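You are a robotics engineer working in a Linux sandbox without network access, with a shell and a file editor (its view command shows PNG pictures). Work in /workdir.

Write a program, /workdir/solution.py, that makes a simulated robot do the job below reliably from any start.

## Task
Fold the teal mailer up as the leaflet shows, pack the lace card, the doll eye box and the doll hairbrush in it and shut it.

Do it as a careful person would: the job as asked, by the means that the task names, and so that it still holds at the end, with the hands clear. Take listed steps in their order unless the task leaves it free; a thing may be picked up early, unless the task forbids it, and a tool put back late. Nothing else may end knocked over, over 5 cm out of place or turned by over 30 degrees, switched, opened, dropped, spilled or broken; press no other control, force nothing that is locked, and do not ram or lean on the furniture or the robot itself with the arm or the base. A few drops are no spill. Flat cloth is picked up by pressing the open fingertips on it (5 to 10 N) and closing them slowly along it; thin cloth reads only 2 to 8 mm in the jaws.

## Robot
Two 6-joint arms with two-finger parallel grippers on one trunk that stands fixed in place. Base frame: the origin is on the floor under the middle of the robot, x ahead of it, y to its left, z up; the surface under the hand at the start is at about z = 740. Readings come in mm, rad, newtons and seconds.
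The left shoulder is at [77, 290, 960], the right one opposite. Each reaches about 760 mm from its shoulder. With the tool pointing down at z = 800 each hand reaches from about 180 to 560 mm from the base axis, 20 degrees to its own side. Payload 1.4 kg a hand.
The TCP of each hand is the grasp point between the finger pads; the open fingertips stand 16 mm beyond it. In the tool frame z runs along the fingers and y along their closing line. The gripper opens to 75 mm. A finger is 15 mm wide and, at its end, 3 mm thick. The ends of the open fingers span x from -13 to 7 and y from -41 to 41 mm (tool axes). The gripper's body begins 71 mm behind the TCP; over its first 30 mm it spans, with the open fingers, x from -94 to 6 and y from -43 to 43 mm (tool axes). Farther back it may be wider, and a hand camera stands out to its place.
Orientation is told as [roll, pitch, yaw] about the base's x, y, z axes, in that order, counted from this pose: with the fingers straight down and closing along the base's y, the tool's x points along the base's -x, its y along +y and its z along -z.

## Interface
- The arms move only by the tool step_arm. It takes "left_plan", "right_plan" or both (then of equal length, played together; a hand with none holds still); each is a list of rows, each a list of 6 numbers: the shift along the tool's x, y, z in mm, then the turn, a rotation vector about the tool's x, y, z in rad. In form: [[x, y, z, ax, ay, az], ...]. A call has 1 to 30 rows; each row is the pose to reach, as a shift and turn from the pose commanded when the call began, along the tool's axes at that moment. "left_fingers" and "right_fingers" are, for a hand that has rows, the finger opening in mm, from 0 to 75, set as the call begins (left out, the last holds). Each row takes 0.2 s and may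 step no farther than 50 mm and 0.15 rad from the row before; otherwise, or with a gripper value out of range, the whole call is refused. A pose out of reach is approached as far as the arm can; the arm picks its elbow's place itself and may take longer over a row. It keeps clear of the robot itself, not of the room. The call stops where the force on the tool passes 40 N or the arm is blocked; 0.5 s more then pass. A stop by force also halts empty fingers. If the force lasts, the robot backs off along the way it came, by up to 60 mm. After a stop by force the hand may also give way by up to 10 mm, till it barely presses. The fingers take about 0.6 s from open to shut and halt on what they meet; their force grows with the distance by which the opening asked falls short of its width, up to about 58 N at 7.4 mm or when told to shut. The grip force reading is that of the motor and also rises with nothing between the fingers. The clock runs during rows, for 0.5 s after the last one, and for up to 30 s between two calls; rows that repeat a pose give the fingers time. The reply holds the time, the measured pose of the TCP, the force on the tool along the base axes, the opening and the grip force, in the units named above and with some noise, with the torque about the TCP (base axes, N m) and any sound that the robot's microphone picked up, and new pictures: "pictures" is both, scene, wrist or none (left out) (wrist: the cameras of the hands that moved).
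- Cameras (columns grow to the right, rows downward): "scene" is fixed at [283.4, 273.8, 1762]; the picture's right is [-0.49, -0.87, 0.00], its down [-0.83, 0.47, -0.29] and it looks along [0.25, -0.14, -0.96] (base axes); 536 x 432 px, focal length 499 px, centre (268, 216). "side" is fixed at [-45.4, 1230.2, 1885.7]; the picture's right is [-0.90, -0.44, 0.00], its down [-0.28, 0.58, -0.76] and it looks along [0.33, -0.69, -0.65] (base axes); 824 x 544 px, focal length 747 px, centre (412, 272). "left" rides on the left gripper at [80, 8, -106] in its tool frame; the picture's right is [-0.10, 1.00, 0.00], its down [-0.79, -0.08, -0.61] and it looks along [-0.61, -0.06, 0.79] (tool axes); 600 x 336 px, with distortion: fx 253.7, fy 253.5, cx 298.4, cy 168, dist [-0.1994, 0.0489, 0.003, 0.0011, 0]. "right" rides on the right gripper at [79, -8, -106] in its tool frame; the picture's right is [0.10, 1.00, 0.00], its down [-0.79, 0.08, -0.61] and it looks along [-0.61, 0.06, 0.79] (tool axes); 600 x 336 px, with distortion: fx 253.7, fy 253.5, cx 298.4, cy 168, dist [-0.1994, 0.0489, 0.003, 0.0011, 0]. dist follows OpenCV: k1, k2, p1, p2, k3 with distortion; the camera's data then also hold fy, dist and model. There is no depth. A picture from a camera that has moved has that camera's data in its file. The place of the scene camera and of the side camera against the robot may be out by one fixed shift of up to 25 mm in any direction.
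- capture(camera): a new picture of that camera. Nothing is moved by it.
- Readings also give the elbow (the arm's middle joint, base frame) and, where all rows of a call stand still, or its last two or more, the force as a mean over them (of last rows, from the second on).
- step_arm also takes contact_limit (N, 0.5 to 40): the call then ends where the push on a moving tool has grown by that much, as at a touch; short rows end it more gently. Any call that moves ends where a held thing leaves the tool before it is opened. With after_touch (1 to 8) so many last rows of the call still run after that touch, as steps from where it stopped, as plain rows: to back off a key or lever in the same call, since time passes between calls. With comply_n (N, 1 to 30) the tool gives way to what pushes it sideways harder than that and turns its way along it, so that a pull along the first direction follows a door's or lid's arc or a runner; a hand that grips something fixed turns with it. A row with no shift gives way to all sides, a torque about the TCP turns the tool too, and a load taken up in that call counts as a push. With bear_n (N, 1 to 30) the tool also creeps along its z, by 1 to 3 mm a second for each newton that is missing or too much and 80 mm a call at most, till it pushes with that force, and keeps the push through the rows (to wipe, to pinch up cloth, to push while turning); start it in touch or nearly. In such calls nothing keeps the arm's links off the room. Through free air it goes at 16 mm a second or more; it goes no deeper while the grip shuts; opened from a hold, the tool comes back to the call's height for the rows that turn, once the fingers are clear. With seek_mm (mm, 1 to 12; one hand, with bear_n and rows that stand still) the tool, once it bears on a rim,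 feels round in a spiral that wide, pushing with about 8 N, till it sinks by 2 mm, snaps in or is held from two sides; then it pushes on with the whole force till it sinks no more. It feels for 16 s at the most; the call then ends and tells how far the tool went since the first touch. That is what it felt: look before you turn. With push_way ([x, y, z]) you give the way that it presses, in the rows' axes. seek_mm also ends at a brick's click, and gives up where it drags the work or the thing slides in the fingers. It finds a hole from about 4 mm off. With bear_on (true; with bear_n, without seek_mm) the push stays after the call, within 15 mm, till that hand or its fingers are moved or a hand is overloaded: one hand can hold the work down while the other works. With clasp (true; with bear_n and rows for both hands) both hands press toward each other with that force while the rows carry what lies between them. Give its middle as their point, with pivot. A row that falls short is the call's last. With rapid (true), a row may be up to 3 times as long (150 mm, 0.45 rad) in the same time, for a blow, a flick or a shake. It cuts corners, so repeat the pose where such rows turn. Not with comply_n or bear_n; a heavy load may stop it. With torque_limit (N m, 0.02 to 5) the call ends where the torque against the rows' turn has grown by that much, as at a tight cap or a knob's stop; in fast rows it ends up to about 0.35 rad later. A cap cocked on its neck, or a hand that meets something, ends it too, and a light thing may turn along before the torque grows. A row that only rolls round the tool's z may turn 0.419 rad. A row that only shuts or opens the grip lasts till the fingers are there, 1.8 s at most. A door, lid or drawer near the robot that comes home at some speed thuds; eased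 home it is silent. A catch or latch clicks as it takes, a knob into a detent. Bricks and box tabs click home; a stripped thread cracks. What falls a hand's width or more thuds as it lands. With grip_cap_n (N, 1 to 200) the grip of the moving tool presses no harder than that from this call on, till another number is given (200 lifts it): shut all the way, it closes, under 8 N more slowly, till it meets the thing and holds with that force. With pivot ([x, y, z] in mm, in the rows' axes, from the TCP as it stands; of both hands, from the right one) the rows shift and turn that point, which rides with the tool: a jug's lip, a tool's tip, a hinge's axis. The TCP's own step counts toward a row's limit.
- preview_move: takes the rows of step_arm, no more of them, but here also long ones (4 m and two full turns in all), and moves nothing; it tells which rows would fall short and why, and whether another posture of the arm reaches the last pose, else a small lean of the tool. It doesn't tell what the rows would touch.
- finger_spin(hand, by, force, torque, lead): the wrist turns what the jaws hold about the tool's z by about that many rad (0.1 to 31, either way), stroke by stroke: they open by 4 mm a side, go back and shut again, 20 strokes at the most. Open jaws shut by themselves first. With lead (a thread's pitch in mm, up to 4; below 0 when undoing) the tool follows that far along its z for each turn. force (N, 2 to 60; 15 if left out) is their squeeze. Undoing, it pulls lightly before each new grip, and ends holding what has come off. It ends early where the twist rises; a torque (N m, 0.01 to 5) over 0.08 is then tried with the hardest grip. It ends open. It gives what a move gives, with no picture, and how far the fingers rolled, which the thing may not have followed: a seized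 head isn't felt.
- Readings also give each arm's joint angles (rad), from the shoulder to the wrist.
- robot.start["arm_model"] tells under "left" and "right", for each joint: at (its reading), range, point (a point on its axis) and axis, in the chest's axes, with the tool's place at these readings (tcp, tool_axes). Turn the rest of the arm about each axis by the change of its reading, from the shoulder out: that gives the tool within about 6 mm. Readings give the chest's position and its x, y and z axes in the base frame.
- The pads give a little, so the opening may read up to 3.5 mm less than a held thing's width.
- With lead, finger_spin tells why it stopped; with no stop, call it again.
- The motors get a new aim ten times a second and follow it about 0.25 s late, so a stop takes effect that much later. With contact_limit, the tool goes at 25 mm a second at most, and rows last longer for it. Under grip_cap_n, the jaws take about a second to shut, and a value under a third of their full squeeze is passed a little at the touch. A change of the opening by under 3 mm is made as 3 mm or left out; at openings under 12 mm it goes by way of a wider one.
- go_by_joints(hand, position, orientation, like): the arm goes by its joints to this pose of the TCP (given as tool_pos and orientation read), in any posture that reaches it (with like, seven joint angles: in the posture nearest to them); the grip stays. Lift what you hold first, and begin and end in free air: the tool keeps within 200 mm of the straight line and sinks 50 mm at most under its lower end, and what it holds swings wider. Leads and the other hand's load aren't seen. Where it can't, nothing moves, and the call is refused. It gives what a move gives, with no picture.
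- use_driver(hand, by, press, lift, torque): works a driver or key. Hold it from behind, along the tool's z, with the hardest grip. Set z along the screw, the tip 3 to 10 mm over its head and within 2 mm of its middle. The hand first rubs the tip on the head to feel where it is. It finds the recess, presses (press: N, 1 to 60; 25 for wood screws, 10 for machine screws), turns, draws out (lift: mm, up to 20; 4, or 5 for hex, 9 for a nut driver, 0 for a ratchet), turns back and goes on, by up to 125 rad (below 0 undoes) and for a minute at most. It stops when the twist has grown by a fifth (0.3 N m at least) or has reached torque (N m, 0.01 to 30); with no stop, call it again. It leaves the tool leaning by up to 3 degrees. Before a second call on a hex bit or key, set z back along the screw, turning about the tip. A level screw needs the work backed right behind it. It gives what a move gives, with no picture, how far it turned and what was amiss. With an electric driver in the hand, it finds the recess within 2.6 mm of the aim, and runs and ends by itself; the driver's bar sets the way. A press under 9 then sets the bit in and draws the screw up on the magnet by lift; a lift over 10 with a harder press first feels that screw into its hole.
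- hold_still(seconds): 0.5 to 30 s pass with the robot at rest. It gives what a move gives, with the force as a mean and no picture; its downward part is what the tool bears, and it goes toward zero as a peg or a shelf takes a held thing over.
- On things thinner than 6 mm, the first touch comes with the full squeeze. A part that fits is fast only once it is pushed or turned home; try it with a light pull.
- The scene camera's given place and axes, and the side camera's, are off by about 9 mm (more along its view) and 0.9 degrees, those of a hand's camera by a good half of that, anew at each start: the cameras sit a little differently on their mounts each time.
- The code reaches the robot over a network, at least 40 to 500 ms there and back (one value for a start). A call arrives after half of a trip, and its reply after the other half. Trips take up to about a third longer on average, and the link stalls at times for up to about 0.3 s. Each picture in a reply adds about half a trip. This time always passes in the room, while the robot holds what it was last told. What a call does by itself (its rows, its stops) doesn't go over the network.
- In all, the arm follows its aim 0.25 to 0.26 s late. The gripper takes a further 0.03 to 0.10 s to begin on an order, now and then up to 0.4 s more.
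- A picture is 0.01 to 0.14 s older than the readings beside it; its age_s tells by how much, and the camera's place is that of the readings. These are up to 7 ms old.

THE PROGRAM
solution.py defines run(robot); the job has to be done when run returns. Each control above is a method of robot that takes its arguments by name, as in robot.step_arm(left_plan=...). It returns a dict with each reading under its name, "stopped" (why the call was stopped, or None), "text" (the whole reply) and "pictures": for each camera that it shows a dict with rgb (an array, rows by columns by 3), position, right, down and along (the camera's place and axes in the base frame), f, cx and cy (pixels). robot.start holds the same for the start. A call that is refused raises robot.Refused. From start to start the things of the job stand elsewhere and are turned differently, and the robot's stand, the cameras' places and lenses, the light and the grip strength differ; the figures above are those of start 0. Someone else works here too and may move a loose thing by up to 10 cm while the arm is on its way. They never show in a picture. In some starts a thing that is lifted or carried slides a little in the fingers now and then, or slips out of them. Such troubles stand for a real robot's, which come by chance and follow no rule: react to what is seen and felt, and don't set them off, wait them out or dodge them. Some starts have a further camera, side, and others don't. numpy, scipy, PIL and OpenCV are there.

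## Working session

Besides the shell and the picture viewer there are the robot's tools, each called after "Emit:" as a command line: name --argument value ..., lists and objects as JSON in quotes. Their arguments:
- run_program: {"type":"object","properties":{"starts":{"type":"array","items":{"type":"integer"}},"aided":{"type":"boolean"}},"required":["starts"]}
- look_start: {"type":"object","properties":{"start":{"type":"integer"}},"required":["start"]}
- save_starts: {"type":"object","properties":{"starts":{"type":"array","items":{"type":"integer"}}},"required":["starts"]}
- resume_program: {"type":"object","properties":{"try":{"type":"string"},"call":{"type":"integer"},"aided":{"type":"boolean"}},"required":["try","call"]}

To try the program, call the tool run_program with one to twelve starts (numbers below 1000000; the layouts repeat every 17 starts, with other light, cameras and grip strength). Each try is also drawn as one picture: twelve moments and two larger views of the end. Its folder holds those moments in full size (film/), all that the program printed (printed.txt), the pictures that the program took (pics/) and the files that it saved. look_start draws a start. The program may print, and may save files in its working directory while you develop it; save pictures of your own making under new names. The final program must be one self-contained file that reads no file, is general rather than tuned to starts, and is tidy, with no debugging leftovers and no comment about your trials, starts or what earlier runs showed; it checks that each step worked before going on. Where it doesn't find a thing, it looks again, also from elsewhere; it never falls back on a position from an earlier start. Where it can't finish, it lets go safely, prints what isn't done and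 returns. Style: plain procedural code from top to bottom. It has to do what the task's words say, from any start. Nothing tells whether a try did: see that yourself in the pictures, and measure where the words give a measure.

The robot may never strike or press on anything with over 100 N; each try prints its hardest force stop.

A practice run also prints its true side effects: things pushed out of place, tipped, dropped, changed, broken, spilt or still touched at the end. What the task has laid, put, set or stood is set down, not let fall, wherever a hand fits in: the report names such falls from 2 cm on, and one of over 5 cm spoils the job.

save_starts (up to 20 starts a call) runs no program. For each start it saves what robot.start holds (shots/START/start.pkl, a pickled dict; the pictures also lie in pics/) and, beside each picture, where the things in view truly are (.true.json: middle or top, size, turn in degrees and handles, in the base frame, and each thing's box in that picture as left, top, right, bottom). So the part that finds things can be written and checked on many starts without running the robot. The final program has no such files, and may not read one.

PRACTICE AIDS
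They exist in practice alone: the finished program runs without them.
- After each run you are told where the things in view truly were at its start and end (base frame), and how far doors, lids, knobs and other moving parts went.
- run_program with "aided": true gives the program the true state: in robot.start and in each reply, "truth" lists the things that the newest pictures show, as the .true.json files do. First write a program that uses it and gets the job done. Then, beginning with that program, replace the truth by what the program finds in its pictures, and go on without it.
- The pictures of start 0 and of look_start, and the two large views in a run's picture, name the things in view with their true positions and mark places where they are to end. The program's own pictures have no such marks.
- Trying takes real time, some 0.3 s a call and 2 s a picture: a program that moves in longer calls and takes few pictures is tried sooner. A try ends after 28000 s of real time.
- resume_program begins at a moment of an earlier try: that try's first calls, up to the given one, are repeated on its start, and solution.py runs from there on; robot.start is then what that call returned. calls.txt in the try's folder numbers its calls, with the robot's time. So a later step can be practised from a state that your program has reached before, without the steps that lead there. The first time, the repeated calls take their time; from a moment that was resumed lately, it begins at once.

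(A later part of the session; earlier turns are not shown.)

```bash
cd /workdir && cat src/f_hand.py src/f_look.py src/l_run.py
```

```text
# ---------------------------------------------------------------- keeping clear

def make_hand_balls():
    """Balls that fill the hand (tool frame): middle, radius and the sign with which each follows the opening."""
    balls = []
    for z, back, thick in ((14, -7.5, 3.3), (6, -10, 4), (-4, -17, 5), (-15, -27, 7), (-28, -39, 11), (-44, -55, 19), (-62, -90, 20)):
        for x in np.linspace(back + thick / 2, 8 - thick / 2, 2 + int((8 - back) / max(thick, 9))):
            balls += [(x, s * thick / 2, z, thick / 2, s) for s in (-1, 1)]
    balls += [(x, y, -86, 16, 0) for x in np.linspace(-80, -8, 4) for y in np.linspace(-31, 31, 4)]
    balls += [(-44, 0, z, 32, 0) for z in (-115, -140, -166)] + [(-82, 0, -112, 16, 0)]
    balls += [(x, 0, z, 8, 0) for x, z in ((0, -120), (20, -119), (40, -118), (60, -117))] + [(88, 0, -113, 22, 0)]
    return vec(balls)


HAND_BALLS = make_hand_balls()
FINGERTIP = HAND_BALLS[:, 2] > -10
THING_BALL = 10.0
PLATFORM = (vec(-300, -430, 815), vec(150, 430, 892), 0)


def make_panel_sides():
    """For each panel, the lines (normal, distance) around it."""
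    sides = np.zeros((len(PANELS), 8, 3))
    for number, panel in enumerate(PANELS.values()):
        hull = cv2.convexHull(panel.outline.astype(np.float32))[:, 0].astype(float)
        normals = unit(np.roll(hull, -1, 0) - hull)[:, ::-1] * (1, -1)
        sides[number] = np.c_[normals, (normals * hull).sum(1)][np.arange(8) % len(hull)]
    return sides


PANEL_SIDES = make_panel_sides()


def arm_balls(hand, q, opening):
    """The middles and radii of balls that fill a hand and its arm at these motor angles."""
    arm = S.arms[hand]
    M, axes, points = forward(arm, link_angles(arm.errors, q, 0, weight_torques(arm, q)))
    middles = apply(M, np.vstack([HAND_BALLS[:, :3] + np.outer(HAND_BALLS[:, 4], (0, opening / 2, 0)), arm.load]))
    along = unit(points[3] - points[2])
    over = np.cross(along, axes[2])
    bend = points[2] + 60 * (0.97 * over + 0.24 * along) * np.sign(np.dot(over, points[2] - points[1]) + 1e-9)
    links = [(points[4] + 25 * axes[4], 38), (points[3], 38), ((points[3] + points[4]) / 2, 36), (points[2], 50)]
    links += [(bend + t * (points[3] - bend), 36) for t in np.linspace(0, 0.8, 5)]
    links += [(points[1] + t * (points[2] - points[1]), 45) for t in (0.3, 0.55, 0.8)]
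    middles = np.vstack([middles, [p for p, _ in links]])
    return apply(base_pose(arm, arm.errors, S.stand), middles), np.r_[HAND_BALLS[:, 3], [THING_BALL] * len(arm.load), [r for _, r in links]]


def panel_gaps(poses, middles, radii):
    """The gap between each panel and each ball."""
    local = np.einsum("pji,pnj->pni", poses[:, :3, :3], middles - poses[:, None, :3, 3])
    beside = (np.einsum("pki,pni->pnk", PANEL_SIDES[..., :2], local[..., :2]) - PANEL_SIDES[:, None, :, 2]).max(2)
    return np.hypot(np.maximum(beside, 0), np.maximum(abs(local[..., 2] - CARD / 2) - CARD / 2, 0)) - radii


def box_gaps(box, middles, radii):
    """The gap between each ball and a box (low corner, high corner, thickness of a rounded skin)."""
    return np.linalg.norm(middles - np.clip(middles, box[0], box[1]), axis=1) - box[2] - radii


def guarded_balls(hand, aim):
    """Balls along an arm's commanded pose, as large as the robot keeps clear of its other arm."""
    M, _, points = forward(S.arms[hand], aim)
    middles = np.vstack([np.linspace(points[2], points[3], 7), np.linspace(points[3], points[4], 3)[1:],
                         np.linspace(points[5], apply(M, [-44, 0, -100]), 2)])
    return middles, np.r_[[66] * 7, [48] * 4]


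def balls_gap(a, b):
    return (cdist(a[0], b[0]) - a[1][:, None] - b[1]).min()


def other(hand):
    return HANDS[1 - HANDS.index(hand)]


def thing_balls(name, place):
    """The middles of balls that fill a thing where it lies."""
    half = vec(SIZES[name]) / 2 - THING_BALL + 1
    return apply(on_table(*place), [(u, v, 8) for u in np.linspace(-half[0], half[0], 5) for v in (-half[1], half[1])])


def things_gap(middles, radii, but=None):
    gaps = [(cdist(thing_balls(name, place), middles) - radii).min() for name, place in S.things.items() if name != but]
    return min(gaps, default=np.inf) - THING_BALL


def surroundings(hand, target=None):
    """A function that tells how much room a hand and its arm have at given motor angles and opening.

    With a thing as their target, the fingers may touch that and the table.
    """
    poses, mate = vec(list(panel_poses(S.mailer).values())), S.arms[other(hand)]
    mate_balls, mate_guard = arm_balls(other(hand), mate.q, mate.opening), guarded_balls(other(hand), mate.aim)
    first = (HAND_BALLS[:, 2] > -35).sum() if target else 0

    def room(q, opening):
        middles, radii = arm_balls(hand, q, opening)
        gaps = [(middles[:, 2] - TABLE - radii)[first:].min(), panel_gaps(poses, middles, radii).min(), things_gap(middles, radii, target),
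                balls_gap((middles, radii), mate_balls) - 10, balls_gap(guarded_balls(hand, q), mate_guard) + 10,
                box_gaps(PLATFORM, middles[:-3], radii[:-3]).min() - 21]
        return min(gaps + [box_gaps(box, middles, radii).min() for box in S.obstacles])
    return room


def joint_line(a, b):
    count = int(np.ceil(max(abs(b - a) / vec(0.07, 0.07, 0.08, 0.12, 0.12, 0.14)))) + 1
    return list(np.linspace(a, b, count + 1)[1:])


def posture(hand, pose):
    """The motor angles for a true pose, or None where it is out of reach."""
    arm = S.arms[hand]
    heading = arm.axes[0, 2] * np.arctan2(*(apply(pose, [-44, 0, -166]) - arm.points[0])[1::-1])
    for seed in (arm.q, *[vec(heading, 0.5, 1.6, 0.6, 1.57, roll) for roll in (0, 1.5, -1.5)]):
        q, miss = motor_angles(hand, pose, seed)
        if miss < 1:
            return q
    return None


def find_way(hand, ends, opening, margin):
    """Motor angles on a way between two ends (motor angles, pose) that keeps a margin from everything, or None."""
    room, random, stops = surroundings(hand), np.random.default_rng(0), [q for q, _ in ends]
    slack = [(q, room(q, opening)) for q in stops]

    def link(a, b):
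        clear = all(room(q, opening) > min([margin] + [gap - 2 + margin * abs(q - e).max() for e, gap in slack]) for q in joint_line(a, b))
        return clear * (1e-3 + np.linalg.norm(b - a))

    links = vec([[0, link(*stops)], [0, 0]])
    for attempt in range(70):
        lengths, previous = dijkstra(links, directed=False, indices=0, return_predecessors=True)
        if np.isfinite(lengths[1]):
            aims, at = [], 1
            while at:
                aims, at = joint_line(stops[previous[at]], stops[at]) + aims, previous[at]
            return aims
        q, pose = ends[attempt % 2]
        stop = motor_angles(hand, raised(pose, random.normal(0, 40, 3) + (UP - pose[:3, 2]) * random.uniform(0, 120)), q)[0]
        if attempt % 5 == 4:
            stop = stop + (motor_angles(hand, PARKED[hand], stops[0])[0] - stop) * random.uniform(0.3, 1, 6)
        stop = np.clip(stop, *(S.arms[hand].usable + (0.15, -0.15)).T)
        if room(stop, opening) > margin:
            links = np.pad(links, (0, 1))
            for i in {0, 1, *np.argsort([np.linalg.norm(s - stop) for s in stops])[:6].tolist()}:
                links[i, -1] = link(stops[i], stop)
            stops.append(stop)
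    return None


def travel(hand, pose, fingers=None):
    """Takes a hand through free air to a true pose, by a detour where the direct way is too tight.

    The other hand makes way if it is idle. Fingers close only half way there, so that they catch nothing they have just left.
    """
    arm, end = S.arms[hand], posture(hand, pose)
    if end is None:
        raise Trouble(f"the {hand} hand cannot reach {pose[:3, 3].round()}")
    mate = other(hand)
    in_way = balls_gap(guarded_balls(hand, end), guarded_balls(mate, S.arms[mate].aim)) < 30
    if in_way and fingertip(mate)[2] > TABLE + 200 and not len(S.arms[mate].load) and pose is not PARKED[hand]:
        travel(mate, PARKED[mate])
    for margin in (22, 15, 9):
        aims = find_way(hand, [(arm.q, true_pose(hand)), (end, pose)], max(fingers or 0, arm.opening), margin)
        if aims:
            aims += [end + np.sign(end - ([arm.q] + aims)[-2]) * (FRICTION + arm.errors[12:18])] * 2
            arm.goal, arm.push, arm.extra = pose, np.zeros(3), np.zeros(3)
            if fingers is not None and fingers < arm.opening - 10 and fingertip(hand)[2] < TABLE + 200:
                send({hand: aims[:len(aims) // 2]})
                aims = aims[len(aims) // 2:]
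            return send({hand: aims}, {hand: fingers})
    raise Trouble(f"the {hand} hand finds no free way to {pose[:3, 3].round()}")


# ---------------------------------------------------------------- placing the fingertips

def attitude(pointing, camera_side):
    """The tool's axes for fingers that point one way, with the hand's camera (tool x) toward another."""
    z = unit(pointing)
    x = unit(camera_side - z * np.dot(camera_side, z))
    return vec([x, np.cross(z, x), z]).T


def leaning(way, degrees):
    """Pointing down, and by so many degrees along a level way."""
    return unit(way) * np.sin(np.radians(degrees)) - UP * np.cos(np.radians(degrees))


def tip_at(R, point, tip=TIP):
    return frame(R, vec(point) - R @ tip)
# ---------------------------------------------------------------- looking

# Where the right hand looks down on the table from: x, y, its camera's bearing and its lean away from that.
LOOKOUTS = [(410, -10, 90, -5), (420, -170, 90, -5), (400, -340, -90, -5), (330, -120, 180, 0), (450, -150, 200, 15)]


def high_pose(x, y, camera, lean, height):
    toward = turn([0, 0, np.radians(camera)])[:, 0]
    return tip_at(attitude(leaning(-toward, lean), toward), (x, y, TABLE + height))


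def has_room(hand, pose):
    q = posture(hand, pose)
    return q is not None and surroundings(hand)(q, 0) > 28


def views_from(hand, lookouts):
    views = []
    for pose in [high_pose(*lookout, 210) for lookout in lookouts]:
        if has_room(hand, pose):
            travel(hand, pose, 0)
            call("hold_still", seconds=0.5)
            views.append(take_view(hand))
    return views


def stand_by(*hands):
    """Takes hands to where they are out of the way and their cameras see the mailer."""
    for hand in hands:
        s = SIDES[hand]
        points = np.linspace(S.mailer.place[:2] + (-40, 160 * s), (300, 260 * s), 4)
        poses = [high_pose(*point, camera * s, 10, 230) for point in points for camera in (70, 95)]
        travel(hand, next((pose for pose in poses if has_room(hand, pose)), PARKED[hand]), 0)


def look(changed=(), hands=HANDS):
    """Reads the mailer's place and folds, of which some may have changed; searches for it if need be. Gives the views."""
    for _ in range(2):
        stand_by(*hands)
        call("hold_still", seconds=0.5)
        views, known = [take_view(name) for name in (*hands, "scene")], S.mailer
        results = [(read_mailer(views, changed), S.mailer)]
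        for view in views[::-1]:
            if results[-1][0] > 0.8:
                break
            S.mailer = refolded({}, known)
            S.mailer.place = search_mailer(view, known.place[2] + np.radians(np.arange(-45, 46, 3)))[0]
            results.append((read_mailer(views, changed), S.mailer))
        share, S.mailer = max(results, key=lambda result: result[0])
        if share > 0.7:
            return views
        changed = FOLDS
    raise Trouble("the mailer could not be made out")


def make_sure(hand):
    """Checks from close by that the mailer is still where it was last seen."""
    view = take_view(hand)
    found, expected = rim_counts([view], [view.camera], S.mailer, PANELS, 6)
    if found.sum() < 0.45 * expected.sum() - 10:
        raise Trouble("the mailer is not where it was")


def find_things(names, views=()):
    """Finds things in these views, or else from one lookout after the other."""
    missing, lookouts = list(names), list(LOOKOUTS)
    while missing:
        for name in list(missing):
            fits = [locate_thing(view, name, vec(S.station[0] + 30, -160), 310) for view in views]
            fit, place = max(fits, key=lambda result: result[0], default=(0, None))
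            if fit > SURE:
                S.things[name] = place
                missing.remove(name)
        if missing and not lookouts:
            raise Trouble(f"the {missing[0]} was not found")
        if missing:
            views = views_from("right", [lookouts.pop(0)])


def withdraw(hand):
    """Stops a hand pressing; it lets go of the card, or puts a thing back where it took it, and rises."""
    arm, width = S.arms[hand], S.reply[hand + "_grip_width"]
    arm.goal, arm.push, arm.extra, arm.contact = true_pose(hand), np.zeros(3), np.zeros(3), TIP
    if len(arm.load) and width > 5:
        return put_on_table(*S.taken)
    arm.load = np.zeros((0, 3))
    if fingertip(hand)[2] < TABLE + 215:
        inward = unit((arm.points[0] - fingertip(hand)) * (1, 1, 0)) * (arm.q[ELBOW] < 0.9)
        send({hand: [arm.q] * 4}, {hand: min(width + 20 * (width > arm.opening + 1), 75)}, grip_cap_n=200)
        follow(hand, [raised(arm.goal, 25 * UP - 25 * arm.goal[:3, 2] + 15 * inward)], step=10)


def back_off(trouble):
    print("Backing off:", trouble)
    for hand in HANDS:
        for _ in range(2):
            try:
                withdraw(hand)
                break
            except Trouble as more:
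                print("Backing off:", more)


# ---------------------------------------------------------------- the job

def fold(names, least, step, *arguments):
    """Repeats a step till the pictures show these folds at so many degrees or more."""
    for tries_left in range(4, -1, -1):
        if min(S.mailer.angles[name] for name in names) >= least:
            return
        if not tries_left:
            raise Trouble(f"the mailer's {names[0]} would not fold")
        try:
            step(*arguments)
        except Trouble as trouble:
            back_off(trouble)
        look(names)


def do_job():
    for name in CREASES:
        fold([name], 11, crease, name)
    fold(["back"], 66, fold_back_wall)
    fold(["front"], 66, fold_front_wall)
    for side, wall in product(("right", "left"), ("front", "back")):
        fold([f"{side} {wall} ear"], 72, fold_ear, side, wall)
    for side in HANDS:
        fold([f"{side} outer"], 80, fold_side, side)
    for name in LOOKS:
        if name not in S.packed:
            pack(name)
    for side in HANDS:
        fold([f"{side} wing"], 82, fold_wing, side)
    fold(["tuck"], 50, bend_tuck)
    fold(["lid"], 85, shut_lid)


def run(robot):
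    begin(robot)
    try:
        get_ready()
        do_job()
    except Trouble as trouble:
        back_off(trouble)
        print("Not finished:", trouble)
```

```bash
cd /workdir && cat src/g_fold.py src/h_walls.py; cat dev/harness.py
```

```text
# ---------------------------------------------------------------- working on the mailer

def spot(u, v, z):
    """A point given in the mailer's frame."""
    return apply(on_table(*S.mailer.place), [u, v, z])


def way(u, v, z=0.0):
    """A direction given in the mailer's frame."""
    return on_table(*S.mailer.place)[:3, :3] @ vec(u, v, z)


def bearing(degrees):
    """A level direction, counted from the mailer's u toward its v."""
    return way(np.cos(np.radians(degrees)), np.sin(np.radians(degrees)))


def aimed(heading, lean, camera):
    """The tool's axes for fingers that lean toward one bearing with the camera toward another."""
    return attitude(leaning(bearing(heading), lean), bearing(camera))


def slanted(along, across, camera):
    """The tool's axes for fingers that lean by so many degrees toward the mailer's u and v."""
    return attitude(way(*np.tan(np.radians([along, across])), -1), bearing(camera))


def resting(R, point, opening=0.0):
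    """The pose in which the middle of the fingertips is over a point and their lowest corner as high as it."""
    corners = vec([(x, y, 0) for x in (-6.8, 6.7) for y in (-opening / 2 - 3.3, opening / 2 + 3.3)]) @ R.T
    return tip_at(R, point - UP * corners[:, 2].min())


def press_down(hand, R, point, opening=0.0, force=12.0):
    """Sets the fingertips on a point and leaves them pressing there."""
    pose = resting(R, point, opening)
    travel(hand, raised(pose, 28 * UP), opening)
    make_sure(hand)
    follow(hand, [raised(pose, 6 * UP)], step=8)
    follow(hand, [pose, pose], step=2, push=[0 * UP, -force * UP])


def lift_off(hand, height=28):
    pose = tip_at(S.arms[hand].goal[:3, :3], fingertip(hand))
    follow(hand, [pose, raised(pose, height * UP)], step=12)


def drag_path(hand, goal):
    """Poses in which a hand's fingertips slide the blank to a place by its own outer wall, or None where it has no room.

    They go a little beyond the place, as they slip on the card.
    """
    s, room = SIDES[hand], surroundings(hand)
    points = vec([apply(on_table(*place), (0, 145 * s, CARD)) for place in np.linspace(S.mailer.place, goal, 8)])
    shift = points[-1] - points[0]
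    points += np.outer(np.linspace(0, 1, 8), unit(shift)) * min(0.45 * np.linalg.norm(shift), 10)
    for camera in (90 * s, -90 * s, 130, -130, 180):
        path = [resting(aimed(0, 0, camera), point) for point in points]
        postures = [posture(hand, pose) for pose in (raised(path[0], 8 * UP), raised(path[0], 30 * UP), raised(path[-1], 30 * UP))]
        if all(q is not None for q in postures) and room(postures[0], 0) > 4:
            if min(box_gaps(PLATFORM, *arm_balls(hand, q, 0))[:-3].min() for q in postures) > 45:
                return path
    return None


def drag(goal, force=6.0):
    """Slides the blank toward a place under the fingertips of both hands; with one hand alone, it is not turned."""
    paths = {hand: drag_path(hand, goal) for hand in HANDS}
    if None in paths.values():
        goal = vec(*goal[:2], S.mailer.place[2])
        paths = {hand: drag_path(hand, goal) for hand in HANDS}
    paths, aims = {hand: path for hand, path in paths.items() if path}, {}
    if not paths:
        raise Trouble("neither hand gets at the blank")
    for hand, path in paths.items():
        press_down(hand, path[0][:3, :3], apply(path[0], TIP), force=force)
    step = max(np.linalg.norm(path[1] - path[0]) for path in paths.values())
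    for hand, path in paths.items():
        rows = [pose for A, B in zip(path, path[1:]) for pose in between(A, B, np.linalg.norm(B - A) / np.ceil(step / 7) + 1e-3)]
        pushes = [force * (0.45 * unit(path[-1][:3, 3] - path[0][:3, 3]) - UP)] * (len(rows) + 5)
        aims[hand] = aims_along(hand, rows[:1] * 2 + rows + rows[-1:] * 3, pushes)
    send(aims)
    S.mailer.place = S.mailer.place + 0.8 * (goal - S.mailer.place)
    for hand in paths:
        lift_off(hand)


def panel_at(name, angle):
    """A panel's pose with its own fold at another angle."""
    return panel_poses(refolded({name: angle}))[name]


def sweep(hand, name, point, attitudes, angles, pushes, most):
    """Leads the fingertips round a crease with a point of its panel; forces are along the flat blank's axes."""
    poses = [panel_at(name, angle) for angle in angles]
    guide(hand, [tip_at(attitudes(angle), apply(M, point)) for angle, M in zip(angles, poses)], [M[:3, :3] for M in poses], pushes, most)
    S.mailer.angles[name] = angles[-1]


def rub_up(hand, name, point, attitudes, end):
    """Raises a flap by friction: shut fingers, set down beside a point of its edge, bear on it and carry it round its crease."""
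    panel, start = PANELS[name], S.mailer.angles[name]
    outward = np.cross(UP, panel.axis)
    angles = np.linspace(start, end, 2 + int((end - start) / 7))
    poses = [panel_at(name, angle) for angle in angles]
    edge, out = apply(poses[0], (*point, 0)), way(*outward)

    def at(place, angle=start):
        return resting(attitudes(angle), place + 3.3 * out - (edge[2] - TABLE) * UP)

    travel(hand, at(edge + 11 * out + 28 * UP), 0)
    follow(hand, [at(edge + 10 * out + 7 * UP)], step=10)
    firm = np.interp(angles, (0, 60, 90), (8, 8, 8) if start < 4 else (5.5, 2, 1))
    follow(hand, [at(edge + 7 * out), at(edge), at(edge)], step=2, push=[-UP, -1.5 * UP, -firm[0] * out - 1.5 * UP])
    guide(hand, [at(apply(M, (*point, 0)), angle) for angle, M in zip(angles[1:], poses[1:])], [M[:3, :3] for M in poses[1:]],
          [1.5 * UP - f * outward for f in firm[1:]], abs(panel.axis) + 2.5 * UP)
    S.mailer.angles[name] = end


def bear(hand, *forces):
    """Presses with one force after the other, from wherever the fingertips have got to."""
    for force in forces:
        follow(hand, [tip_at(S.arms[hand].goal[:3, :3], fingertip(hand))], step=8, push=force)


def turned(pose, point, rotation):
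    """A pose turned about a point by a rotation vector."""
    R = turn(rotation)
    return frame(R, point - R @ point) @ pose


def pinch_poses(name, point, R, span, angles):
    """Poses of a hand with one fingertip beside a flap's edge and the other on its crease, as it tilts about that."""
    axis = way(*PANELS[name].axis)
    out = np.cross(UP, axis)
    middle = spot(*point, 0) - out * (span / 2 - 1.5)
    start = turned(resting(R, middle, span + 5), middle + out * span / 2, -axis * CARD / span)
    return [turned(start, middle - out * (span / 2 + 3) + CARD * UP, axis * np.radians(angle)) for angle in angles]


def pinch_up(hand, name, point, R, end, span):
    """Raises a flat flap: pinches it between its edge and its crease and tilts the hand."""
    poses = pinch_poses(name, point, R, span, np.r_[0, 0.3, np.linspace(6, end, 8), 0.62 * end])
    travel(hand, raised(poses[0], 28 * UP), span + 5)
    make_sure(hand)
    follow(hand, [raised(poses[0], 6 * UP)], step=8)
    settle(hand)
    follow(hand, poses[:2], step=2, push=[0 * UP, -15 * UP])
    follow(hand, poses[1:2], push=-15 * UP, fingers=0, rest=8, grip_cap_n=9)
    follow(hand, poses[2:-1], step=14, push=-13 * UP)
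    held = S.reply[hand + "_grip_width"] > span - 14
    follow(hand, poses[-1:], step=14, push=-8 * UP)
    follow(hand, poses[-1:], push=-8 * UP, fingers=75, rest=1, grip_cap_n=200)
    follow(hand, [poses[-1], raised(poses[-1], -30 * poses[-1][:3, 2])], step=12)
    S.mailer.angles[name] = (0.57 * end - 7) * held


# ---------------------------------------------------------------- the front and back walls

def slide_blank(goal, within):
    """Slides the mailer, with its side walls still down, till it is within so many mm of a place."""
    for _ in range(7):
        miss = S.mailer.place - goal
        if np.hypot(*miss[:2]) < within and abs(miss[2]) < within / 200:
            return
        clear_way(goal)
        drag(goal)
        look()
    raise Trouble("the blank would not slide to its place")


def flat_place():
    return vec(min(379, S.station[0] - 57), 113, 0)


WALLS_PLACE = vec(389, 116, 0)
# The flaps that are creased first, so that a finger gets under them: hand, point of the edge, lean, camera, tilt, span.
CREASES = {"right inner": ("right", (0, -248.2), 20, 180, 48, 70), "front": ("left", (-133.8, 50), 0, 90, 42, 70),
           "left inner": ("left", (0, 248.2), 0, 180, 55, 70), "left wing": ("left", (205, 149.9), 35, 180, 60, 64)}


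def crease(name):
    hand, point, lean, camera, tilt, span = CREASES[name]
    slide_blank(flat_place(), 9)
    pinch_up(hand, name, point, aimed(0, lean, camera), tilt, span)


def lift_back_wall():
    R = aimed(-75, 60, 180)
    travel("left", tip_at(R, spot(178, 165, 30)), 0)
    follow("left", [tip_at(R, spot(178, 160, 6))], step=8)
    follow("left", [tip_at(R, spot(180, 125, 5)), tip_at(R, spot(182, 98, 5))], step=6, push=way(0, -1))
    angles = (2, 4, 7, 10, 14, 18, 23, 28, 34, 40, 47, 54, 61, 68, 75, 82, 89, 96, 103)
    sweep("left", "back", (182, 96, 5), lambda a: R, angles, [(0, -1, np.interp(a, (0, 20, 100), (1.5, 2.5, 1.5))) for a in angles], (2, 2, 4))
    follow("left", [tip_at(R, apply(panel_at("back", a), (182, 98, 5))) for a in range(96, 30, -8)], step=12)
    S.mailer.angles["back"] = 45


def bend_back_wall():
    def attitude_at(angle):
        return aimed(-72, np.interp(angle, (30, 45, 90, 110, 130, 150), (68, 72, 76, 76, 68, 56)), 180)

    def pose_at(angle, point):
        return tip_at(attitude_at(angle), apply(panel_at("back", angle), point))

    point = (146, 72, -6)
    follow("left", [pose_at(30, (165, 95, -5)), pose_at(32, point)], step=8)
    angles = range(40, 113, 8)
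    sweep("left", "back", point, attitude_at, angles, [(0, 0, min((a - 40) / 20, 1.6)) for a in angles], (1, 2, 4))
    sweep("left", "back", point, attitude_at, [114], (-2.5, 0, 1.8), (0.5, 1, 4))
    held = S.arms["right"].goal
    follow("right", [held, raised(held, way(-10, -25, 12)), raised(held, way(-30, -200, 30))], step=25)
    stand_by("right")
    sweep("left", "back", point, attitude_at, [122, 129, 135, 140, 144],
          [(-2.5, 0, 2), (-2.5, 0, 2.5), (-2.5, 0, 3), (-3, 0, 5), (-4, 0, 7)], (0.5, 1, 2))
    for f in (11, 13, 15): bear("left", way(-0.05 * f, 0, -f))
    S.arms["left"].extra = np.zeros(3)
    sweep("left", "back", point, attitude_at, [138, 128, 116, 104, 92], [(-2.5, 0, 3), (-2, 0, 1.3), (-1.5, 0, 1), (-1, 0, 0.5), (0, 0, 0)], (0.5, 0.5, 0.5))
    follow("left", [pose_at(65, point), raised(pose_at(65, point), way(10, 100, 0))], step=15)
    S.mailer.angles["back"] = 80


def fold_back_wall():
    slide_blank(flat_place(), 9)
    press_down("right", aimed(30, 37, 275), spot(-20, 57, CARD), force=13)
    lift_back_wall()
    bend_back_wall()


def fold_front_wall():
    def attitude_at(angle):
        return slanted(np.interp(angle, (45, 90, 148), (0, 20, 36)), -np.interp(angle, (45, 90, 148), (18, 30, 40)), 270)

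    slide_blank(WALLS_PLACE, 7)
    press_down("right", aimed(70, 28, 272), spot(33, 42, CARD), force=13)
    rub_up("left", "front", (-133.8, 60), attitude_at, 88)
    S.arms["left"].extra = np.zeros(3)
    point = (-119, 60, -4)
    sweep("left", "front", point, attitude_at, [95, 105, 115, 125, 132, 138, 143, 148, 150], np.outer([2.5] * 4 + [3.5, 5, 8, 11, 14], UP), (1, 1, 2))
    follow("left", [tip_at(attitude_at(a), apply(panel_at("front", a), point)) for a in range(135, 64, -10)], step=10)
    follow("left", [tip_at(attitude_at(65), spot(-100, 65, 95))], step=15)
    S.mailer.angles["front"] = 80
    lift_off("right")


# ---- development harness (not part of the final program)
import pickle, os, time, json, copy, traceback
np.set_printoptions(precision=1, suppress=True, linewidth=200)
LOG=[]; NCALL=[0]; TRUTH={}; VIEWS=[]; DEBUG=set(); STOP=[None]
I=lambda x:' '.join(f'{v:.0f}' for v in x)
def tname(k): return k.replace(' wall top',' top').replace(' wall','').replace('lid wing','wing').replace('tuck flap','tuck')
short=lambda k:''.join(w[0].upper() for w in k.split()[:-1])+k.split()[-1]
_call=call
def call(name,**a):
    r=_call(name,**a); NCALL[0]+=1
    for t in r.get('truth',[]): TRUTH[tname(t['name'].replace('teal mailer ',''))]=dict(t,n=NCALL[0])
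    if r.get('stopped') and 'left the tool' not in r['stopped']: print('STOPPED',NCALL[0],r['stopped'])
    for l in r['text'].split('\n'):
        if 'out of reach' in l: print('  REACH',NCALL[0],l[:6],l[55:160])
        if any(w in l.lower() for w in('sound','click','thud','heard')): print('  SOUND',NCALL[0],l)
    LOG.append(dict(n=NCALL[0],name=name,r={k:v for k,v in r.items() if k!='pictures'},true={h:true_pose(h) for h in HANDS},q={h:S.arms[h].q.copy() for h in HANDS},aim={h:S.arms[h].aim.copy() for h in HANDS},goal={h:getattr(S.arms[h],'goal',None) for h in HANDS}))
    return r
_take=take_view
def take_view(name):
    v=_take(name); v.n=NCALL[0]; v.truth={k:t for k,t in TRUTH.items() if t['n']==NCALL[0]}
    w=copy.copy(v); del w.teal,w.bright,w.tint,w.free; w.mailer=copy.deepcopy(S.mailer); w.hands={h:true_pose(h) for h in HANDS}; w.qs={h:S.arms[h].q.copy() for h in HANDS}; w.openings={h:S.reply[h+'_grip_width'] for h in HANDS}; VIEWS.append(w); return v
def checkpoint():
    call('hold_still',seconds=0.5)
    pickle.dump({k:v for k,v in vars(S).items() if k!='robot'},open(f'ck_{NCALL[0]}.pkl','wb')); return NCALL[0]
def restore(robot):
    import glob
    for f in sorted(glob.glob('/workdir/runs/*/ck_[0-9]*.pkl'),reverse=True):
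        if os.path.basename(f)!='ck_%d.pkl'%RESUME[1] or not os.path.basename(os.path.dirname(f)).startswith('%03d_'%RESUME[0]): continue
        vars(S).update(pickle.load(open(f,'rb'))); S.robot=robot; NCALL[0]=RESUME[1]
        for a in S.arms.values(): a.usable=a.limits.copy(); a.usable[2,0]=np.radians(21)
        if abs(robot.start['time_s']-S.reply['time_s'])>.3: print('TIME MISMATCH',robot.start['time_s'],S.reply['time_s'])
        return
    raise SystemExit('no checkpoint')
def dump(): pickle.dump(dict(log=LOG,views=VIEWS,S={k:v for k,v in vars(S).items() if k!='robot'}),open('log.pkl','wb'))
def note(label,cams=('scene',),only=None):
    n0=NCALL[0]; [take_view(c) for c in cams]
    m=TRUTH.get('teal mailer',{}); A={k:t['now'] for k,t in TRUTH.items() if 'now' in t and t['n']>n0 and k in FOLDS}
    print(f"  {label} [{NCALL[0]}] {I(m.get('centre',[]))} y{m.get('yaw',0)+90:.0f} t{m.get('tilt')}",' '.join(f"{short(k)}={a:.0f}" for k,a in sorted(A.items()) if abs(a)>1.5 and (not only or any(o in k for o in only))))
def here(h): return apply(inverse(on_table(*S.mailer.place)),fingertip(h))
def rep(h,s,c=('side',),only=None): note(f'{s} push {I(S.arms[h].push)}|tip {I(here(h))}|lag {I(apply(S.arms[h].goal,TIP)-fingertip(h))}|w{S.reply[h+"_grip_width"]:.0f}',c,only)
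SHARE=[]; _read=read_mailer
def read_mailer(*a,**k): r=_read(*a,**k); SHARE.append(r); return r
_look=look; LAST={}; LAGS={}
def look(changed=(),hands=HANDS):
    n0=NCALL[0]; SHARE.clear(); who=traceback.extract_stack(limit=2)[0].name
    try: views=_look(changed,hands)
    finally:
        m=TRUTH.get('teal mailer'); A=S.mailer.angles; p=S.mailer.place
        T={k:t['now'] for k,t in TRUTH.items() if 'now' in t and t['n']>n0 and k in FOLDS}
        off=f" off {I(p[:2]-m['centre'][:2]+vec(3.5,-4))} {np.degrees(p[2])-90-m['yaw']:.0f}"+(f" TILT{m['tilt']}" if m.get('tilt') else '') if m and m['n']>n0 else ''
        show=[k for k in FOLDS if k in changed or abs(A[k]-T.get(k,A[k]))>5 or abs(A[k]-LAST.get(k,0))>6]; LAST.update(A)
        print(f"{who[:9]} t{S.reply['time_s']:.0f} ({I(p[:2])} {np.degrees(p[2]):.0f}){off} s"+','.join('%.0f'%(100*s) for s in SHARE),' '.join(f"{short(k)}={A[k]:.0f}"+(f"/{T[k]:.0f}" if k in T else '') for k in show),*[f'{k[:6]}~{v:.0f}' for k,v in LAGS.items()],end=' '); LAGS.clear()
    print('ck',checkpoint() if len(hands)==2 else '-')
    if STOP[0] and STOP[0](): raise SystemExit
    return views
_sure=make_sure
def make_sure(hand):
    view=take_view(hand); f,e=rim_counts([view],[view.camera],S.mailer,PANELS,6)
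    if f.sum()<.75*e.sum(): print('  sure',NCALL[0],f.sum(),e.sum())
    if f.sum()<0.45*e.sum()-10: raise Trouble("the mailer is not where it was")
_locate=locate_thing; FITS=[]
def locate_thing(view,name,middle,reach):
    f,p=_locate(view,name,middle,reach); t=TRUTH.get(name); FITS.append(f"{name[-4:]}:{view.name[0]}{100*f:.0f}"+(f"({I(p[:2]-t['centre'][:2])} {wrap(np.degrees(p[2])-t['yaw'],360 if 'brush' in name else 180):.0f})" if t else '')); return f,p
def flush(label):
    print(' ',label,*FITS); FITS.clear()
_find=find_things
def find_things(*a,**k):
    try: _find(*a,**k)
    finally: flush('find')
_pick=pick_up
def pick_up(name,grasp):
    try: _pick(name,grasp)
    finally: flush(f"pick[{NCALL[0]}] c{grasp.cost:.1f} p{grasp.pitch} t{grasp.turn} w{S.reply['right_grip_width']:.0f}")
_back=back_off
def back_off(trouble):
    print('  at',NCALL[0],[f.name for f in traceback.extract_tb(trouble.__traceback__)][1:],end=' '); _back(trouble)
_ready=get_ready
def get_ready():
    _ready(); print('ready',len(S.sightings),'station',I(S.station),'ck',checkpoint())
_run=run; RESUME=None
def run(robot):
    t=time.time()
    try:
        if RESUME: restore(robot); main()
        else: _run(robot)
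    except SystemExit: pass
    except Trouble as e: print('TROUBLE',e)
    finally: dump(); print('real',round(time.time()-t),'cpu',round(time.process_time()),'sim',S.reply['time_s'])
def main(): do_job()
_guide=guide; WATCH=dict(every=0,cams=('scene',),only=None,n=0)
def guide(hand,poses,axes,pushes,most,step=8,fingers=None):
    c=len(poses)
    for pose,R,push in zip(poses,np.broadcast_to(axes,(c,3,3)),np.broadcast_to(pushes,(c,3))):
        _guide(hand,[pose],R,push,most,step,fingers); WATCH['n']+=1
        who=[f.name for f in traceback.extract_stack() if f.name not in('sweep','guide','lead_side')][-1]; LAGS[who]=max(LAGS.get(who,0),np.linalg.norm(apply(pose,TIP)-fingertip(hand)))
        if WATCH['every'] and (WATCH['n']-1)%WATCH['every']==0: rep(hand,hand[0],WATCH['cams'],WATCH['only'])
def end_of(side,label,cams=('scene','side')):
    n0=NCALL[0]
    for c in cams:
        take_view(c)
        if all(TRUTH.get(f'{side} {k}',{}).get('n',0)>n0 for k in('outer','top','inner')): break
    A={k:TRUTH[k]['now'] for k in FOLDS if k in TRUTH and TRUTH[k]['n']>n0 and 'now' in TRUTH[k]}; g=lambda k:A.get(f'{side} {k}',np.nan)
    o,t,i=np.radians([g('outer'),g('top'),g('inner')]); v=73*np.cos(o)+7*np.cos(o+t)+70.2*np.cos(o+t+i); z=73*np.sin(o)+7*np.sin(o+t)+70.2*np.sin(o+t+i)
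    print(f"  {label} [{NCALL[0]}] o{g('outer'):.0f} t{g('top'):.0f} i{g('inner'):.0f} end {v+7:.1f} {z-2.8:.1f} | tip {I(here(side))} w{S.reply[side+'_grip_width']:.1f} g{S.reply[side+'_grip_force']:.0f} F{I(S.reply[side+'_contact_force'])} clicks {S.clicks}")
```

```bash
cd /workdir && cat src/d_vision2.py && sed -n 1,237p src/d_vision.py
```

```text
# ---------------------------------------------------------------- following the mailer

VIEW_SPREAD = {True: vec(0.6, 0.6, 0.6, 0.002, 0.002, 0.002), False: vec(1.5, 1.5, 1.5, 0.0015, 0.0015, 0.0015)}


def fit_mailer(views, shift, folds, reaches):
    """Fits the mailer's place (off by about shift mm) and these folds (name: degrees of doubt) to its silhouette."""
    names, count = list(folds), 3 + len(folds)
    guess = np.r_[S.mailer.place, [S.mailer.angles[n] for n in names], np.zeros(6 * len(views))]
    spread = np.r_[shift, shift, shift / 150, list(folds.values()), np.ravel([VIEW_SPREAD[v.name in HANDS] for v in views])]

    def shaped(x):
        return SimpleNamespace(place=x[:3], angles={**S.mailer.angles, **dict(zip(names, x[3:count]))})

    x = guess.copy()
    for reach in reaches:
        rims = [find_rims(v, v.camera @ nudge(x[count + 6 * i:][:6]), shaped(x), reach) for i, v in enumerate(views)]
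        for _ in range(3):
            steps = spread * 1e-3
            poses = [vec(list(panel_poses(shaped(x + np.eye(len(x))[k] * steps[k] * (k < count))).values())) for k in range(count + 1)]
            normal, slope = np.diag(spread ** -2.0), (x - guess) / spread ** 2
            for i, (view, edges) in enumerate(zip(views, rims)):
                own = np.arange(6) + count + 6 * i
                r, camera_part = jacobian(lambda y: rim_misses(view, view.camera @ nudge(y), poses[-1], edges), x[own], steps[own])
                camera = view.camera @ nudge(x[own])
                Jm = np.column_stack([(rim_misses(view, camera, poses[k], edges) - r) / steps[k] for k in range(count)] + [camera_part])
                weights, used = edges.trust / (1 + (r / (reach / 7)) ** 2) / (reach / 3) ** 2, np.r_[:count, own]
                normal[np.ix_(used, used)] += Jm.T @ (Jm * weights[:, None])
                slope[used] += Jm.T @ (weights * r)
            x = x - np.linalg.solve(normal, slope)
    S.mailer = shaped(x)
    return [view.camera @ nudge(x[count + 6 * i:][:6]) for i, view in enumerate(views)]


def rim_counts(views, cameras, mailer, names, reach=1.5):
    """For each panel, how many of its rim points are seen where the model has them, and how many should be."""
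    among = np.isin(RIM_PANEL, [list(PANELS).index(name) for name in names])
    rims = [find_rims(view, camera, mailer, reach, among) for view, camera in zip(views, cameras)]
    return [sum(np.bincount(getattr(r, part), minlength=len(PANELS)) for r in rims) for part in ("panel", "expected")]


def side_angles(side, outer, bend):
    """The folds of a side whose two upper creases are bent by so much in all and left to themselves."""
    top = np.interp(bend, (20, 60, 115, 180), (0, 8, 39, 90))
    return {f"{side} outer": outer, f"{side} top": top, f"{side} inner": bend - top}


def scan_fold(views, cameras, name):
    """Sets a fold to the angle, of all that it may have, that the pictures bear out best; an outer wall or the lid with what hangs on it."""
    def support(angles):
        found, expected = rim_counts(views, cameras, refolded(angles), carried_by(name), 2.5)
        weights = [1 if panel in angles else 0.5 for panel in PANELS]
        return weights @ (found - 0.4 * expected) - 0.03 * max([abs(angles[n] - S.mailer.angles[n]) for n in angles])

    if "outer" in name:
        side = name.split()[0]
        choices = [side_angles(side, outer, bend) for outer in range(0, 76, 5) for bend in range(15, 136, 8)] + [side_angles(side, 90, 180)]
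    elif name == "lid":
        choices = [{name: lid, "tuck": tuck} for lid in range(0, 64, 3) for tuck in (50, 62, 74)]
        choices += [{name: lid, "tuck": np.interp(lid, (60, 75, 90), (104, 100, 88))} for lid in range(58, 92, 3)]
    else:
        choices = [{name: angle} for angle in range(0, 126, 3 if name == "back" else 5)]
    S.mailer = refolded(max([{n: S.mailer.angles[n] for n in choices[0]}] + choices, key=support))


def read_mailer(views, changed, shift=10):
    """Finds the mailer's place and folds in pictures, where some may have changed by much. Tells the share that fits."""
    loose = [n for name in changed for n in (carried_by(name) if "outer" in name else [name])]
    folds = {name: 10 if name in loose else 2.5 if angle > 3 else 0.4 for name, angle in S.mailer.angles.items()}
    cameras = fit_mailer(views, shift, folds, (22, 14, 8, 4))
    for name in FOLDS:
        if name in changed:
            scan_fold(views, cameras, name)
    cameras = fit_mailer(views, 3, {name: min(doubt, 4) for name, doubt in folds.items()}, (5, 3, 3))
    found, expected = rim_counts(views, cameras, S.mailer, PANELS)
    return found.sum() / max(expected.sum(), 80)


# ---------------------------------------------------------------- seeing

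# A finger's edges as its camera sees them (tool frame, y from the finger's inner face).
FINGER_CORNERS = vec([[9.32, 2.24, 8.31], [9.34, 7.37, -20.41], [9.78, 21.58, -48.43],
                      [10.83, -0.86, 12.37], [-2.44, -1.52, 10.53], [-43.19, 0.97, -34.16]])


def project(picture, camera, points):
    local = (np.asarray(points, float) - camera[:3, 3]) @ camera[:3, :3]
    depth = np.maximum(local[..., 2], 1e-3)
    x, y = np.clip(local[..., 0] / depth, -9, 9), np.clip(local[..., 1] / depth, -9, 9)
    if "dist" in picture:
        k1, k2, p1, p2, k3 = picture["dist"]
        r = x * x + y * y
        grow = 1 + r * (k1 + r * (k2 + r * k3))
        x, y = x * grow + 2 * p1 * x * y + p2 * (r + 2 * x * x), y * grow + p1 * (r + 2 * y * y) + 2 * p2 * x * y
    return np.stack([picture["f"] * x + picture["cx"], picture.get("fy", picture["f"]) * y + picture["cy"]], -1)


def take_view(name):
    """A new picture, with what is known of its camera's place and of where the arms hide things."""
    view = SimpleNamespace(name=name, picture=call("capture", camera=name)["pictures"][name])
    if name in HANDS:
        arm = S.arms[name]
        view.q, view.way, view.opening = arm.q.copy(), arm.way.copy(), S.reply[name + "_grip_width"]
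        view.torques = weight_torques(arm, arm.q)
        view.camera = true_pose(name) @ true_mount(arm)
    else:
        view.camera = S.fixed_cameras.setdefault(name, camera_pose(view.picture))
    return develop(view, [arm_balls(hand, arm.q, S.reply[hand + "_grip_width"]) for hand, arm in S.arms.items()])


def develop(view, arms):
    rgb = view.picture["rgb"].astype(np.float32)
    view.teal, view.bright = (rgb[..., 1] + rgb[..., 2]) / 2 - rgb[..., 0], rgb[..., 1]
    view.tint, view.free = view.teal / (view.bright + 12), np.ones(rgb.shape[:2], np.float32)
    for middles, radii in arms:
        local = apply(inverse(view.camera), middles)
        seen = (unit(local)[:, 2] > 0.47) & (local[:, 2] > radii + 20)
        sizes = view.picture["f"] * (radii[seen] + (3.5 if view.name in HANDS else 12)) / local[seen, 2]
        for pixel, size in zip(project(view.picture, view.camera, middles[seen]), sizes):
            cv2.circle(view.free, pixel.round().astype(int).tolist(), int(size), 0, -1)
    return view


def sample(image, pixels, outside=0.0):
    return map_coordinates(image, [pixels[..., 1], pixels[..., 0]], order=1, cval=outside)


def from_above(view, image, corner, size, z=TABLE, pitch=2.0):
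    """An image of the view laid on a level plane; its rows run along x and its columns along y from the corner."""
    x, y = np.meshgrid(*[corner[i] + np.arange(0, size[i], pitch) for i in (0, 1)], indexing="ij")
    pixels = project(view.picture, view.camera, np.stack([x, y, np.full_like(x, z)], -1)).astype(np.float32)
    return cv2.remap(image, pixels[..., 0], pixels[..., 1], cv2.INTER_LINEAR)


def profiles(image, pixels, normals, reach):
    offsets = np.arange(-reach - 5, reach + 5.01, 0.5)
    return offsets, sample(image, pixels[:, None] + offsets[None, :, None] * normals[:, None], np.nan)


def step_place(offsets, values, best):
    """The middle of the fall in each profile around its sample number best + 10."""
    falls, rows, near = np.nan_to_num(values[:, :-2] - values[:, 2:]), np.arange(len(best)), np.arange(-4, 5)
    weights = np.clip(falls[rows[:, None], best[:, None] + 9 + near], 0, None)
    weights = np.clip(weights - 0.3 * weights.max(1, keepdims=True), 0, None)
    return offsets[best + 10] + 0.5 * (weights @ near) / (weights.sum(1) + 1e-9)


def picture_normals(view, camera, points, tangents, outward):
    pixels = project(view.picture, camera, points)
    along = unit(project(view.picture, camera, points + 0.3 * tangents) - pixels)
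    normals = np.c_[along[:, 1], -along[:, 0]]
    return pixels, normals * np.sign(((project(view.picture, camera, points + 0.3 * outward) - pixels) * normals).sum(1))[:, None]


def find_rims(view, camera, mailer, reach, among=True):
    """Where the mailer's silhouette and cut edges lie in a picture, within reach pixels of where the model has them."""
    poses, eye, chosen = panel_poses(mailer), camera[:3, 3], np.flatnonzero(np.ones(len(RIM_PANEL), bool) & among)
    stack = vec(list(poses.values()))[RIM_PANEL[chosen]]
    R, origin = stack[:, :3, :3], stack[:, :3, 3]
    flat = RIM_POINT[chosen] + UP * CARD * (((eye - origin) * R[:, :, 2]).sum(1) > CARD / 2)[:, None]
    points, outward = np.einsum("nij,nj->ni", R, flat) + origin, np.einsum("nij,nj->ni", R, RIM_NORMAL[chosen])
    tangents, sight = np.cross(outward, R[:, :, 2]), points - eye
    across = unit(np.cross(tangents, sight))
    across *= np.sign((across * outward).sum(1))[:, None]
    pixel = np.linalg.norm(sight, axis=1, keepdims=True) / view.picture["f"]
    pixels, normals = picture_normals(view, camera, points, tangents, outward)
    shares = ray_hits(poses, eye, np.vstack([points - 0.3 * outward, points + across * pixel, points + 3.5 * across * pixel]))
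    nearest = shares.min(1).reshape(3, -1)
    keep = (nearest[0] > 0.985) & (unit(sight) @ camera[:3, 2] > 0.47) & (sample(view.free, pixels + 2 * normals) > 0.9)
    outline = np.isinf(nearest[1:]).all(0) & (abs((unit(sight) * R[:, :, 2]).sum(1)) > 0.12)
    cut = RIM_CUT[chosen] & (CARD * abs((across * R[:, :, 2]).sum(1)) > 1.1 * pixel[:, 0]) & ((sight * outward).sum(1) < 0)
    keep &= outline | (cut & (nearest[2] > 1.03))
    pixels, normals, outline = pixels[keep], normals[keep], outline[keep, None]
    offsets, teal = profiles(view.teal, pixels, normals, reach)
    tint, bright = [np.nan_to_num(profiles(image, pixels, normals, reach)[1]) for image in (view.tint, view.bright)]
    fall = np.nan_to_num(teal[:, :-4] - teal[:, 4:], nan=-1)[:, 8:-8]
    inner, near, far = tint[:, 5:-15], tint[:, 12:-8], tint[:, 20:]
    fall[~np.where(outline, (bright[:, 20:] > 45) & (far < 0.45 * inner), near < 0.72 * inner) | (inner < 0.19)] = -1
    best = (fall / (1 + (offsets[10:-10] / (2 * reach)) ** 2)).argmax(1)
    found = fall[np.arange(len(best)), best] > np.where(outline[:, 0], 8, 6)
    seen, panels = pixels + step_place(offsets, teal, best)[:, None] * normals, RIM_PANEL[chosen][keep]
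    return SimpleNamespace(panel=panels[found], flat=flat[keep][found], seen=seen[found], normals=normals[found], expected=panels,
                           trust=np.where(outline[found, 0], 1, 0.4))


def rim_misses(view, camera, poses, rims):
    stack = poses[rims.panel]
    points = np.einsum("nij,nj->ni", stack[:, :3, :3], rims.flat) + stack[:, :3, 3]
    return ((project(view.picture, camera, points) - rims.seen) * rims.normals).sum(1)


def fit_pose(pose, find, misses, spread, reaches):
    """Refines a camera's pose by edges; gives it with the information (inverse covariance) that the edges hold."""
    x, information, good = np.zeros(6), np.zeros((6, 6)), 0
    for reach in reaches:
        edges = find(pose @ nudge(x), reach)
        if len(edges.seen) < 12:
            return pose, np.zeros((6, 6)), 0
        for _ in range(4):
            r, Jm = jacobian(lambda y: misses(pose @ nudge(y), edges), x, spread * 1e-3)
            weights = 1 / (1 + (r / (reach / 7)) ** 2) / (reach / 4) ** 2
            information = Jm.T @ (Jm * weights[:, None])
            x = x - np.linalg.solve(information + np.diag(spread ** -2.0), Jm.T @ (weights * r) + x / spread ** 2)
        good = int((abs(r) < 0.6).sum())
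    return pose @ nudge(x), information, good


def locate_camera(view, mailer, spread, reaches):
    poses = vec(list(panel_poses(mailer).values()))
    return fit_pose(view.camera, lambda camera, reach: find_rims(view, camera, mailer, reach),
                    lambda camera, rims: rim_misses(view, camera, poses, rims), spread, reaches)


def find_fingers(view, mount, reach):
    """Where the fingers' edges lie in a hand's picture, within reach pixels of where this mount has them."""
    lines = [(0, 1, 8, (0, 1, 0)), (1, 2, 8, (0, 1, 0)), (0, 3, 1, (0, 0, 1))]
    if view.opening > 20:
        lines += [(3, 4, 3, (0, -1, 0)), (4, 5, 8, (0, -1, 0))]
    rows = []
    for a, b, count, outward in lines:
        along = FINGER_CORNERS[b] - FINGER_CORNERS[a]
        for t in np.linspace(0, 1, count + 2)[1:-1]:
            rows += [vec([FINGER_CORNERS[a] + t * along + (0, view.opening / 2, 0), unit(along), outward]) * (1, s, 1) for s in (-1, 1)]
    points, tangents, outward = vec(rows).transpose(1, 0, 2)
    pixels, normals = picture_normals(view, mount, points, tangents, outward)
    offsets, bright = profiles(view.bright, pixels, normals, reach)
    level = np.log(np.nan_to_num(bright) + 25)
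    rise = np.where(bright[:, 6:-14] < 75, (level[:, 4:] - level[:, :-4])[:, 8:-8], 0)
    best = rise.argmax(1)
    found = rise[np.arange(len(best)), best] > 0.3
    seen = pixels + step_place(offsets, -bright, best)[:, None] * normals
    return SimpleNamespace(points=points[found], seen=seen[found], normals=normals[found])


def locate_mount(view):
    arm = S.arms[view.name]
    return fit_pose(true_mount(arm), lambda mount, reach: find_fingers(view, mount, reach),
                    lambda mount, e: ((project(view.picture, mount, e.points) - e.seen) * e.normals).sum(1),
                    ARM_SPREAD[24:], (20, 12, 6, 3, 3))


def search_mailer(view, yaws):
    """The place (x, y, yaw) at which the mailer, folded as it is, best covers the teal in a view, and the share covered."""
    corner, size, pitch, eye = vec(-250, -900), (1500, 1800), 5.0, view.camera[:3, 3]
    score = from_above(view, np.where(view.tint > 0.25, 1, -0.15).astype(np.float32) * view.free, corner, size, pitch=pitch)
    best = -np.inf, None
    for yaw in yaws:
        shape, place = np.zeros((161, 161), np.float32), S.mailer.place[:2]
        for name, pose in panel_poses(SimpleNamespace(place=(*place, yaw), angles=S.mailer.angles)).items():
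            rays = apply(pose, np.pad(PANELS[name].outline, ((0, 0), (0, 1)))) - eye
            cells = ((eye + rays * (TABLE - eye[2]) / rays[:, 2:])[:, :2] - place) / pitch + 80
            cv2.fillPoly(shape, [np.round(cells[:, ::-1]).astype(np.int32)], 1.0)
        rim = cv2.dilate(shape, np.ones((9, 9))) - shape
        _, value, _, (column, row) = cv2.minMaxLoc(cv2.matchTemplate(score, shape - rim, cv2.TM_CCORR) / shape.sum())
        if value > best[0]:
            best = value, vec(*(corner + pitch * (vec(row, column) + 80)), yaw)
    return best[1], best[0]


# ---------------------------------------------------------------- calibrating

STAND_SPREAD = vec(6, 6, 15, 0.02, 0.02, 0.01)
FIXED_SPREAD = vec(18, 18, 25, 0.016, 0.016, 0.016)
POSE_NOISE = vec(0.3, 0.3, 0.3, 0.0012, 0.0012, 0.0012)


def whitener(information, noise):
    """A matrix that scales a pose's miss to unit spread, given the edges' information and the model's own noise."""
    covariance = np.linalg.inv(information + np.diag((300 * noise) ** -2.0)) + np.diag(noise ** 2)
    return np.linalg.cholesky(np.linalg.inv(covariance)).T


def add_sighting(view, wide):
    """Keeps where a hand's camera stood against the flat blank and against its own fingers."""
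    spread = vec(12, 12, 12, 0.04, 0.04, 0.04) if wide else vec(5, 5, 5, 0.015, 0.015, 0.015)
    camera, information, good = locate_camera(view, S.mailer, spread, (36, 24, 14, 8, 4, 3, 3) if wide else (16, 8, 4, 3, 3))
    mount, mount_information, mount_good = locate_mount(view)
    if good < 60:
        return False
    S.sightings.append(SimpleNamespace(
        hand=view.name, q=view.q, way=view.way, torques=view.torques, stay=len(S.stays) - 1,
        camera=inverse(on_table(*S.mailer.place)) @ camera, white=whitener(information, POSE_NOISE),
        mount=mount, mount_white=whitener(mount_information * (mount_good > 20), 5 * POSE_NOISE)))
    return True


def calibrate():
    """Fits both arms' errors, the stand's and the blank's places to all sightings so far."""
    def misses(x, sighting):
        arm = S.arms[sighting.hand]
        errors, stand, place = x[:30], x[30:36], x[36:]
        mount = arm.mount @ nudge(errors[24:])
        tool = base_pose(arm, errors, stand) @ forward(arm, link_angles(errors, sighting.q, sighting.way, sighting.torques))[0]
        return np.r_[sighting.white @ twist_of(inverse(on_table(*place) @ sighting.camera) @ tool @ mount),
                     sighting.mount_white @ twist_of(inverse(sighting.mount) @ mount)]

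    x = np.r_[S.arms["left"].errors, S.arms["right"].errors, S.stand, np.ravel(S.stays)]
    guess = np.r_[ARM_GUESS, ARM_GUESS, np.zeros(6), np.ravel(S.stays)]
    spread = np.r_[ARM_SPREAD, ARM_SPREAD, STAND_SPREAD, [40, 40, 0.2] * len(S.stays)]
    for _ in range(3):
        normal, slope, sizes = np.diag(spread ** -2.0), (x - guess) / spread ** 2, []
        for sighting in S.sightings:
            used = np.r_[30 * HANDS.index(sighting.hand) + np.arange(30), 60:66, 66 + 3 * sighting.stay + np.arange(3)]
            r, Jm = jacobian(lambda y: misses(y, sighting), x[used], spread[used] * 1e-3)
            weights = np.repeat([1 / (1 + (part ** 2).sum() / 40) for part in (r[:6], r[6:])], 6)
            normal[np.ix_(used, used)] += Jm.T @ (Jm * weights[:, None])
            slope[used] += Jm.T @ (weights * r)
            sizes.append((np.linalg.norm(r[:6]), np.linalg.norm(r[6:])))
        x = x - np.linalg.solve(normal, slope)
    S.arms["left"].errors, S.arms["right"].errors, S.stand = x[:30], x[30:60], x[60:66]
    S.stays = list(x[66:].reshape(-1, 3))
    S.mailer.place = S.stays[-1].copy()
    return vec(sizes)
```

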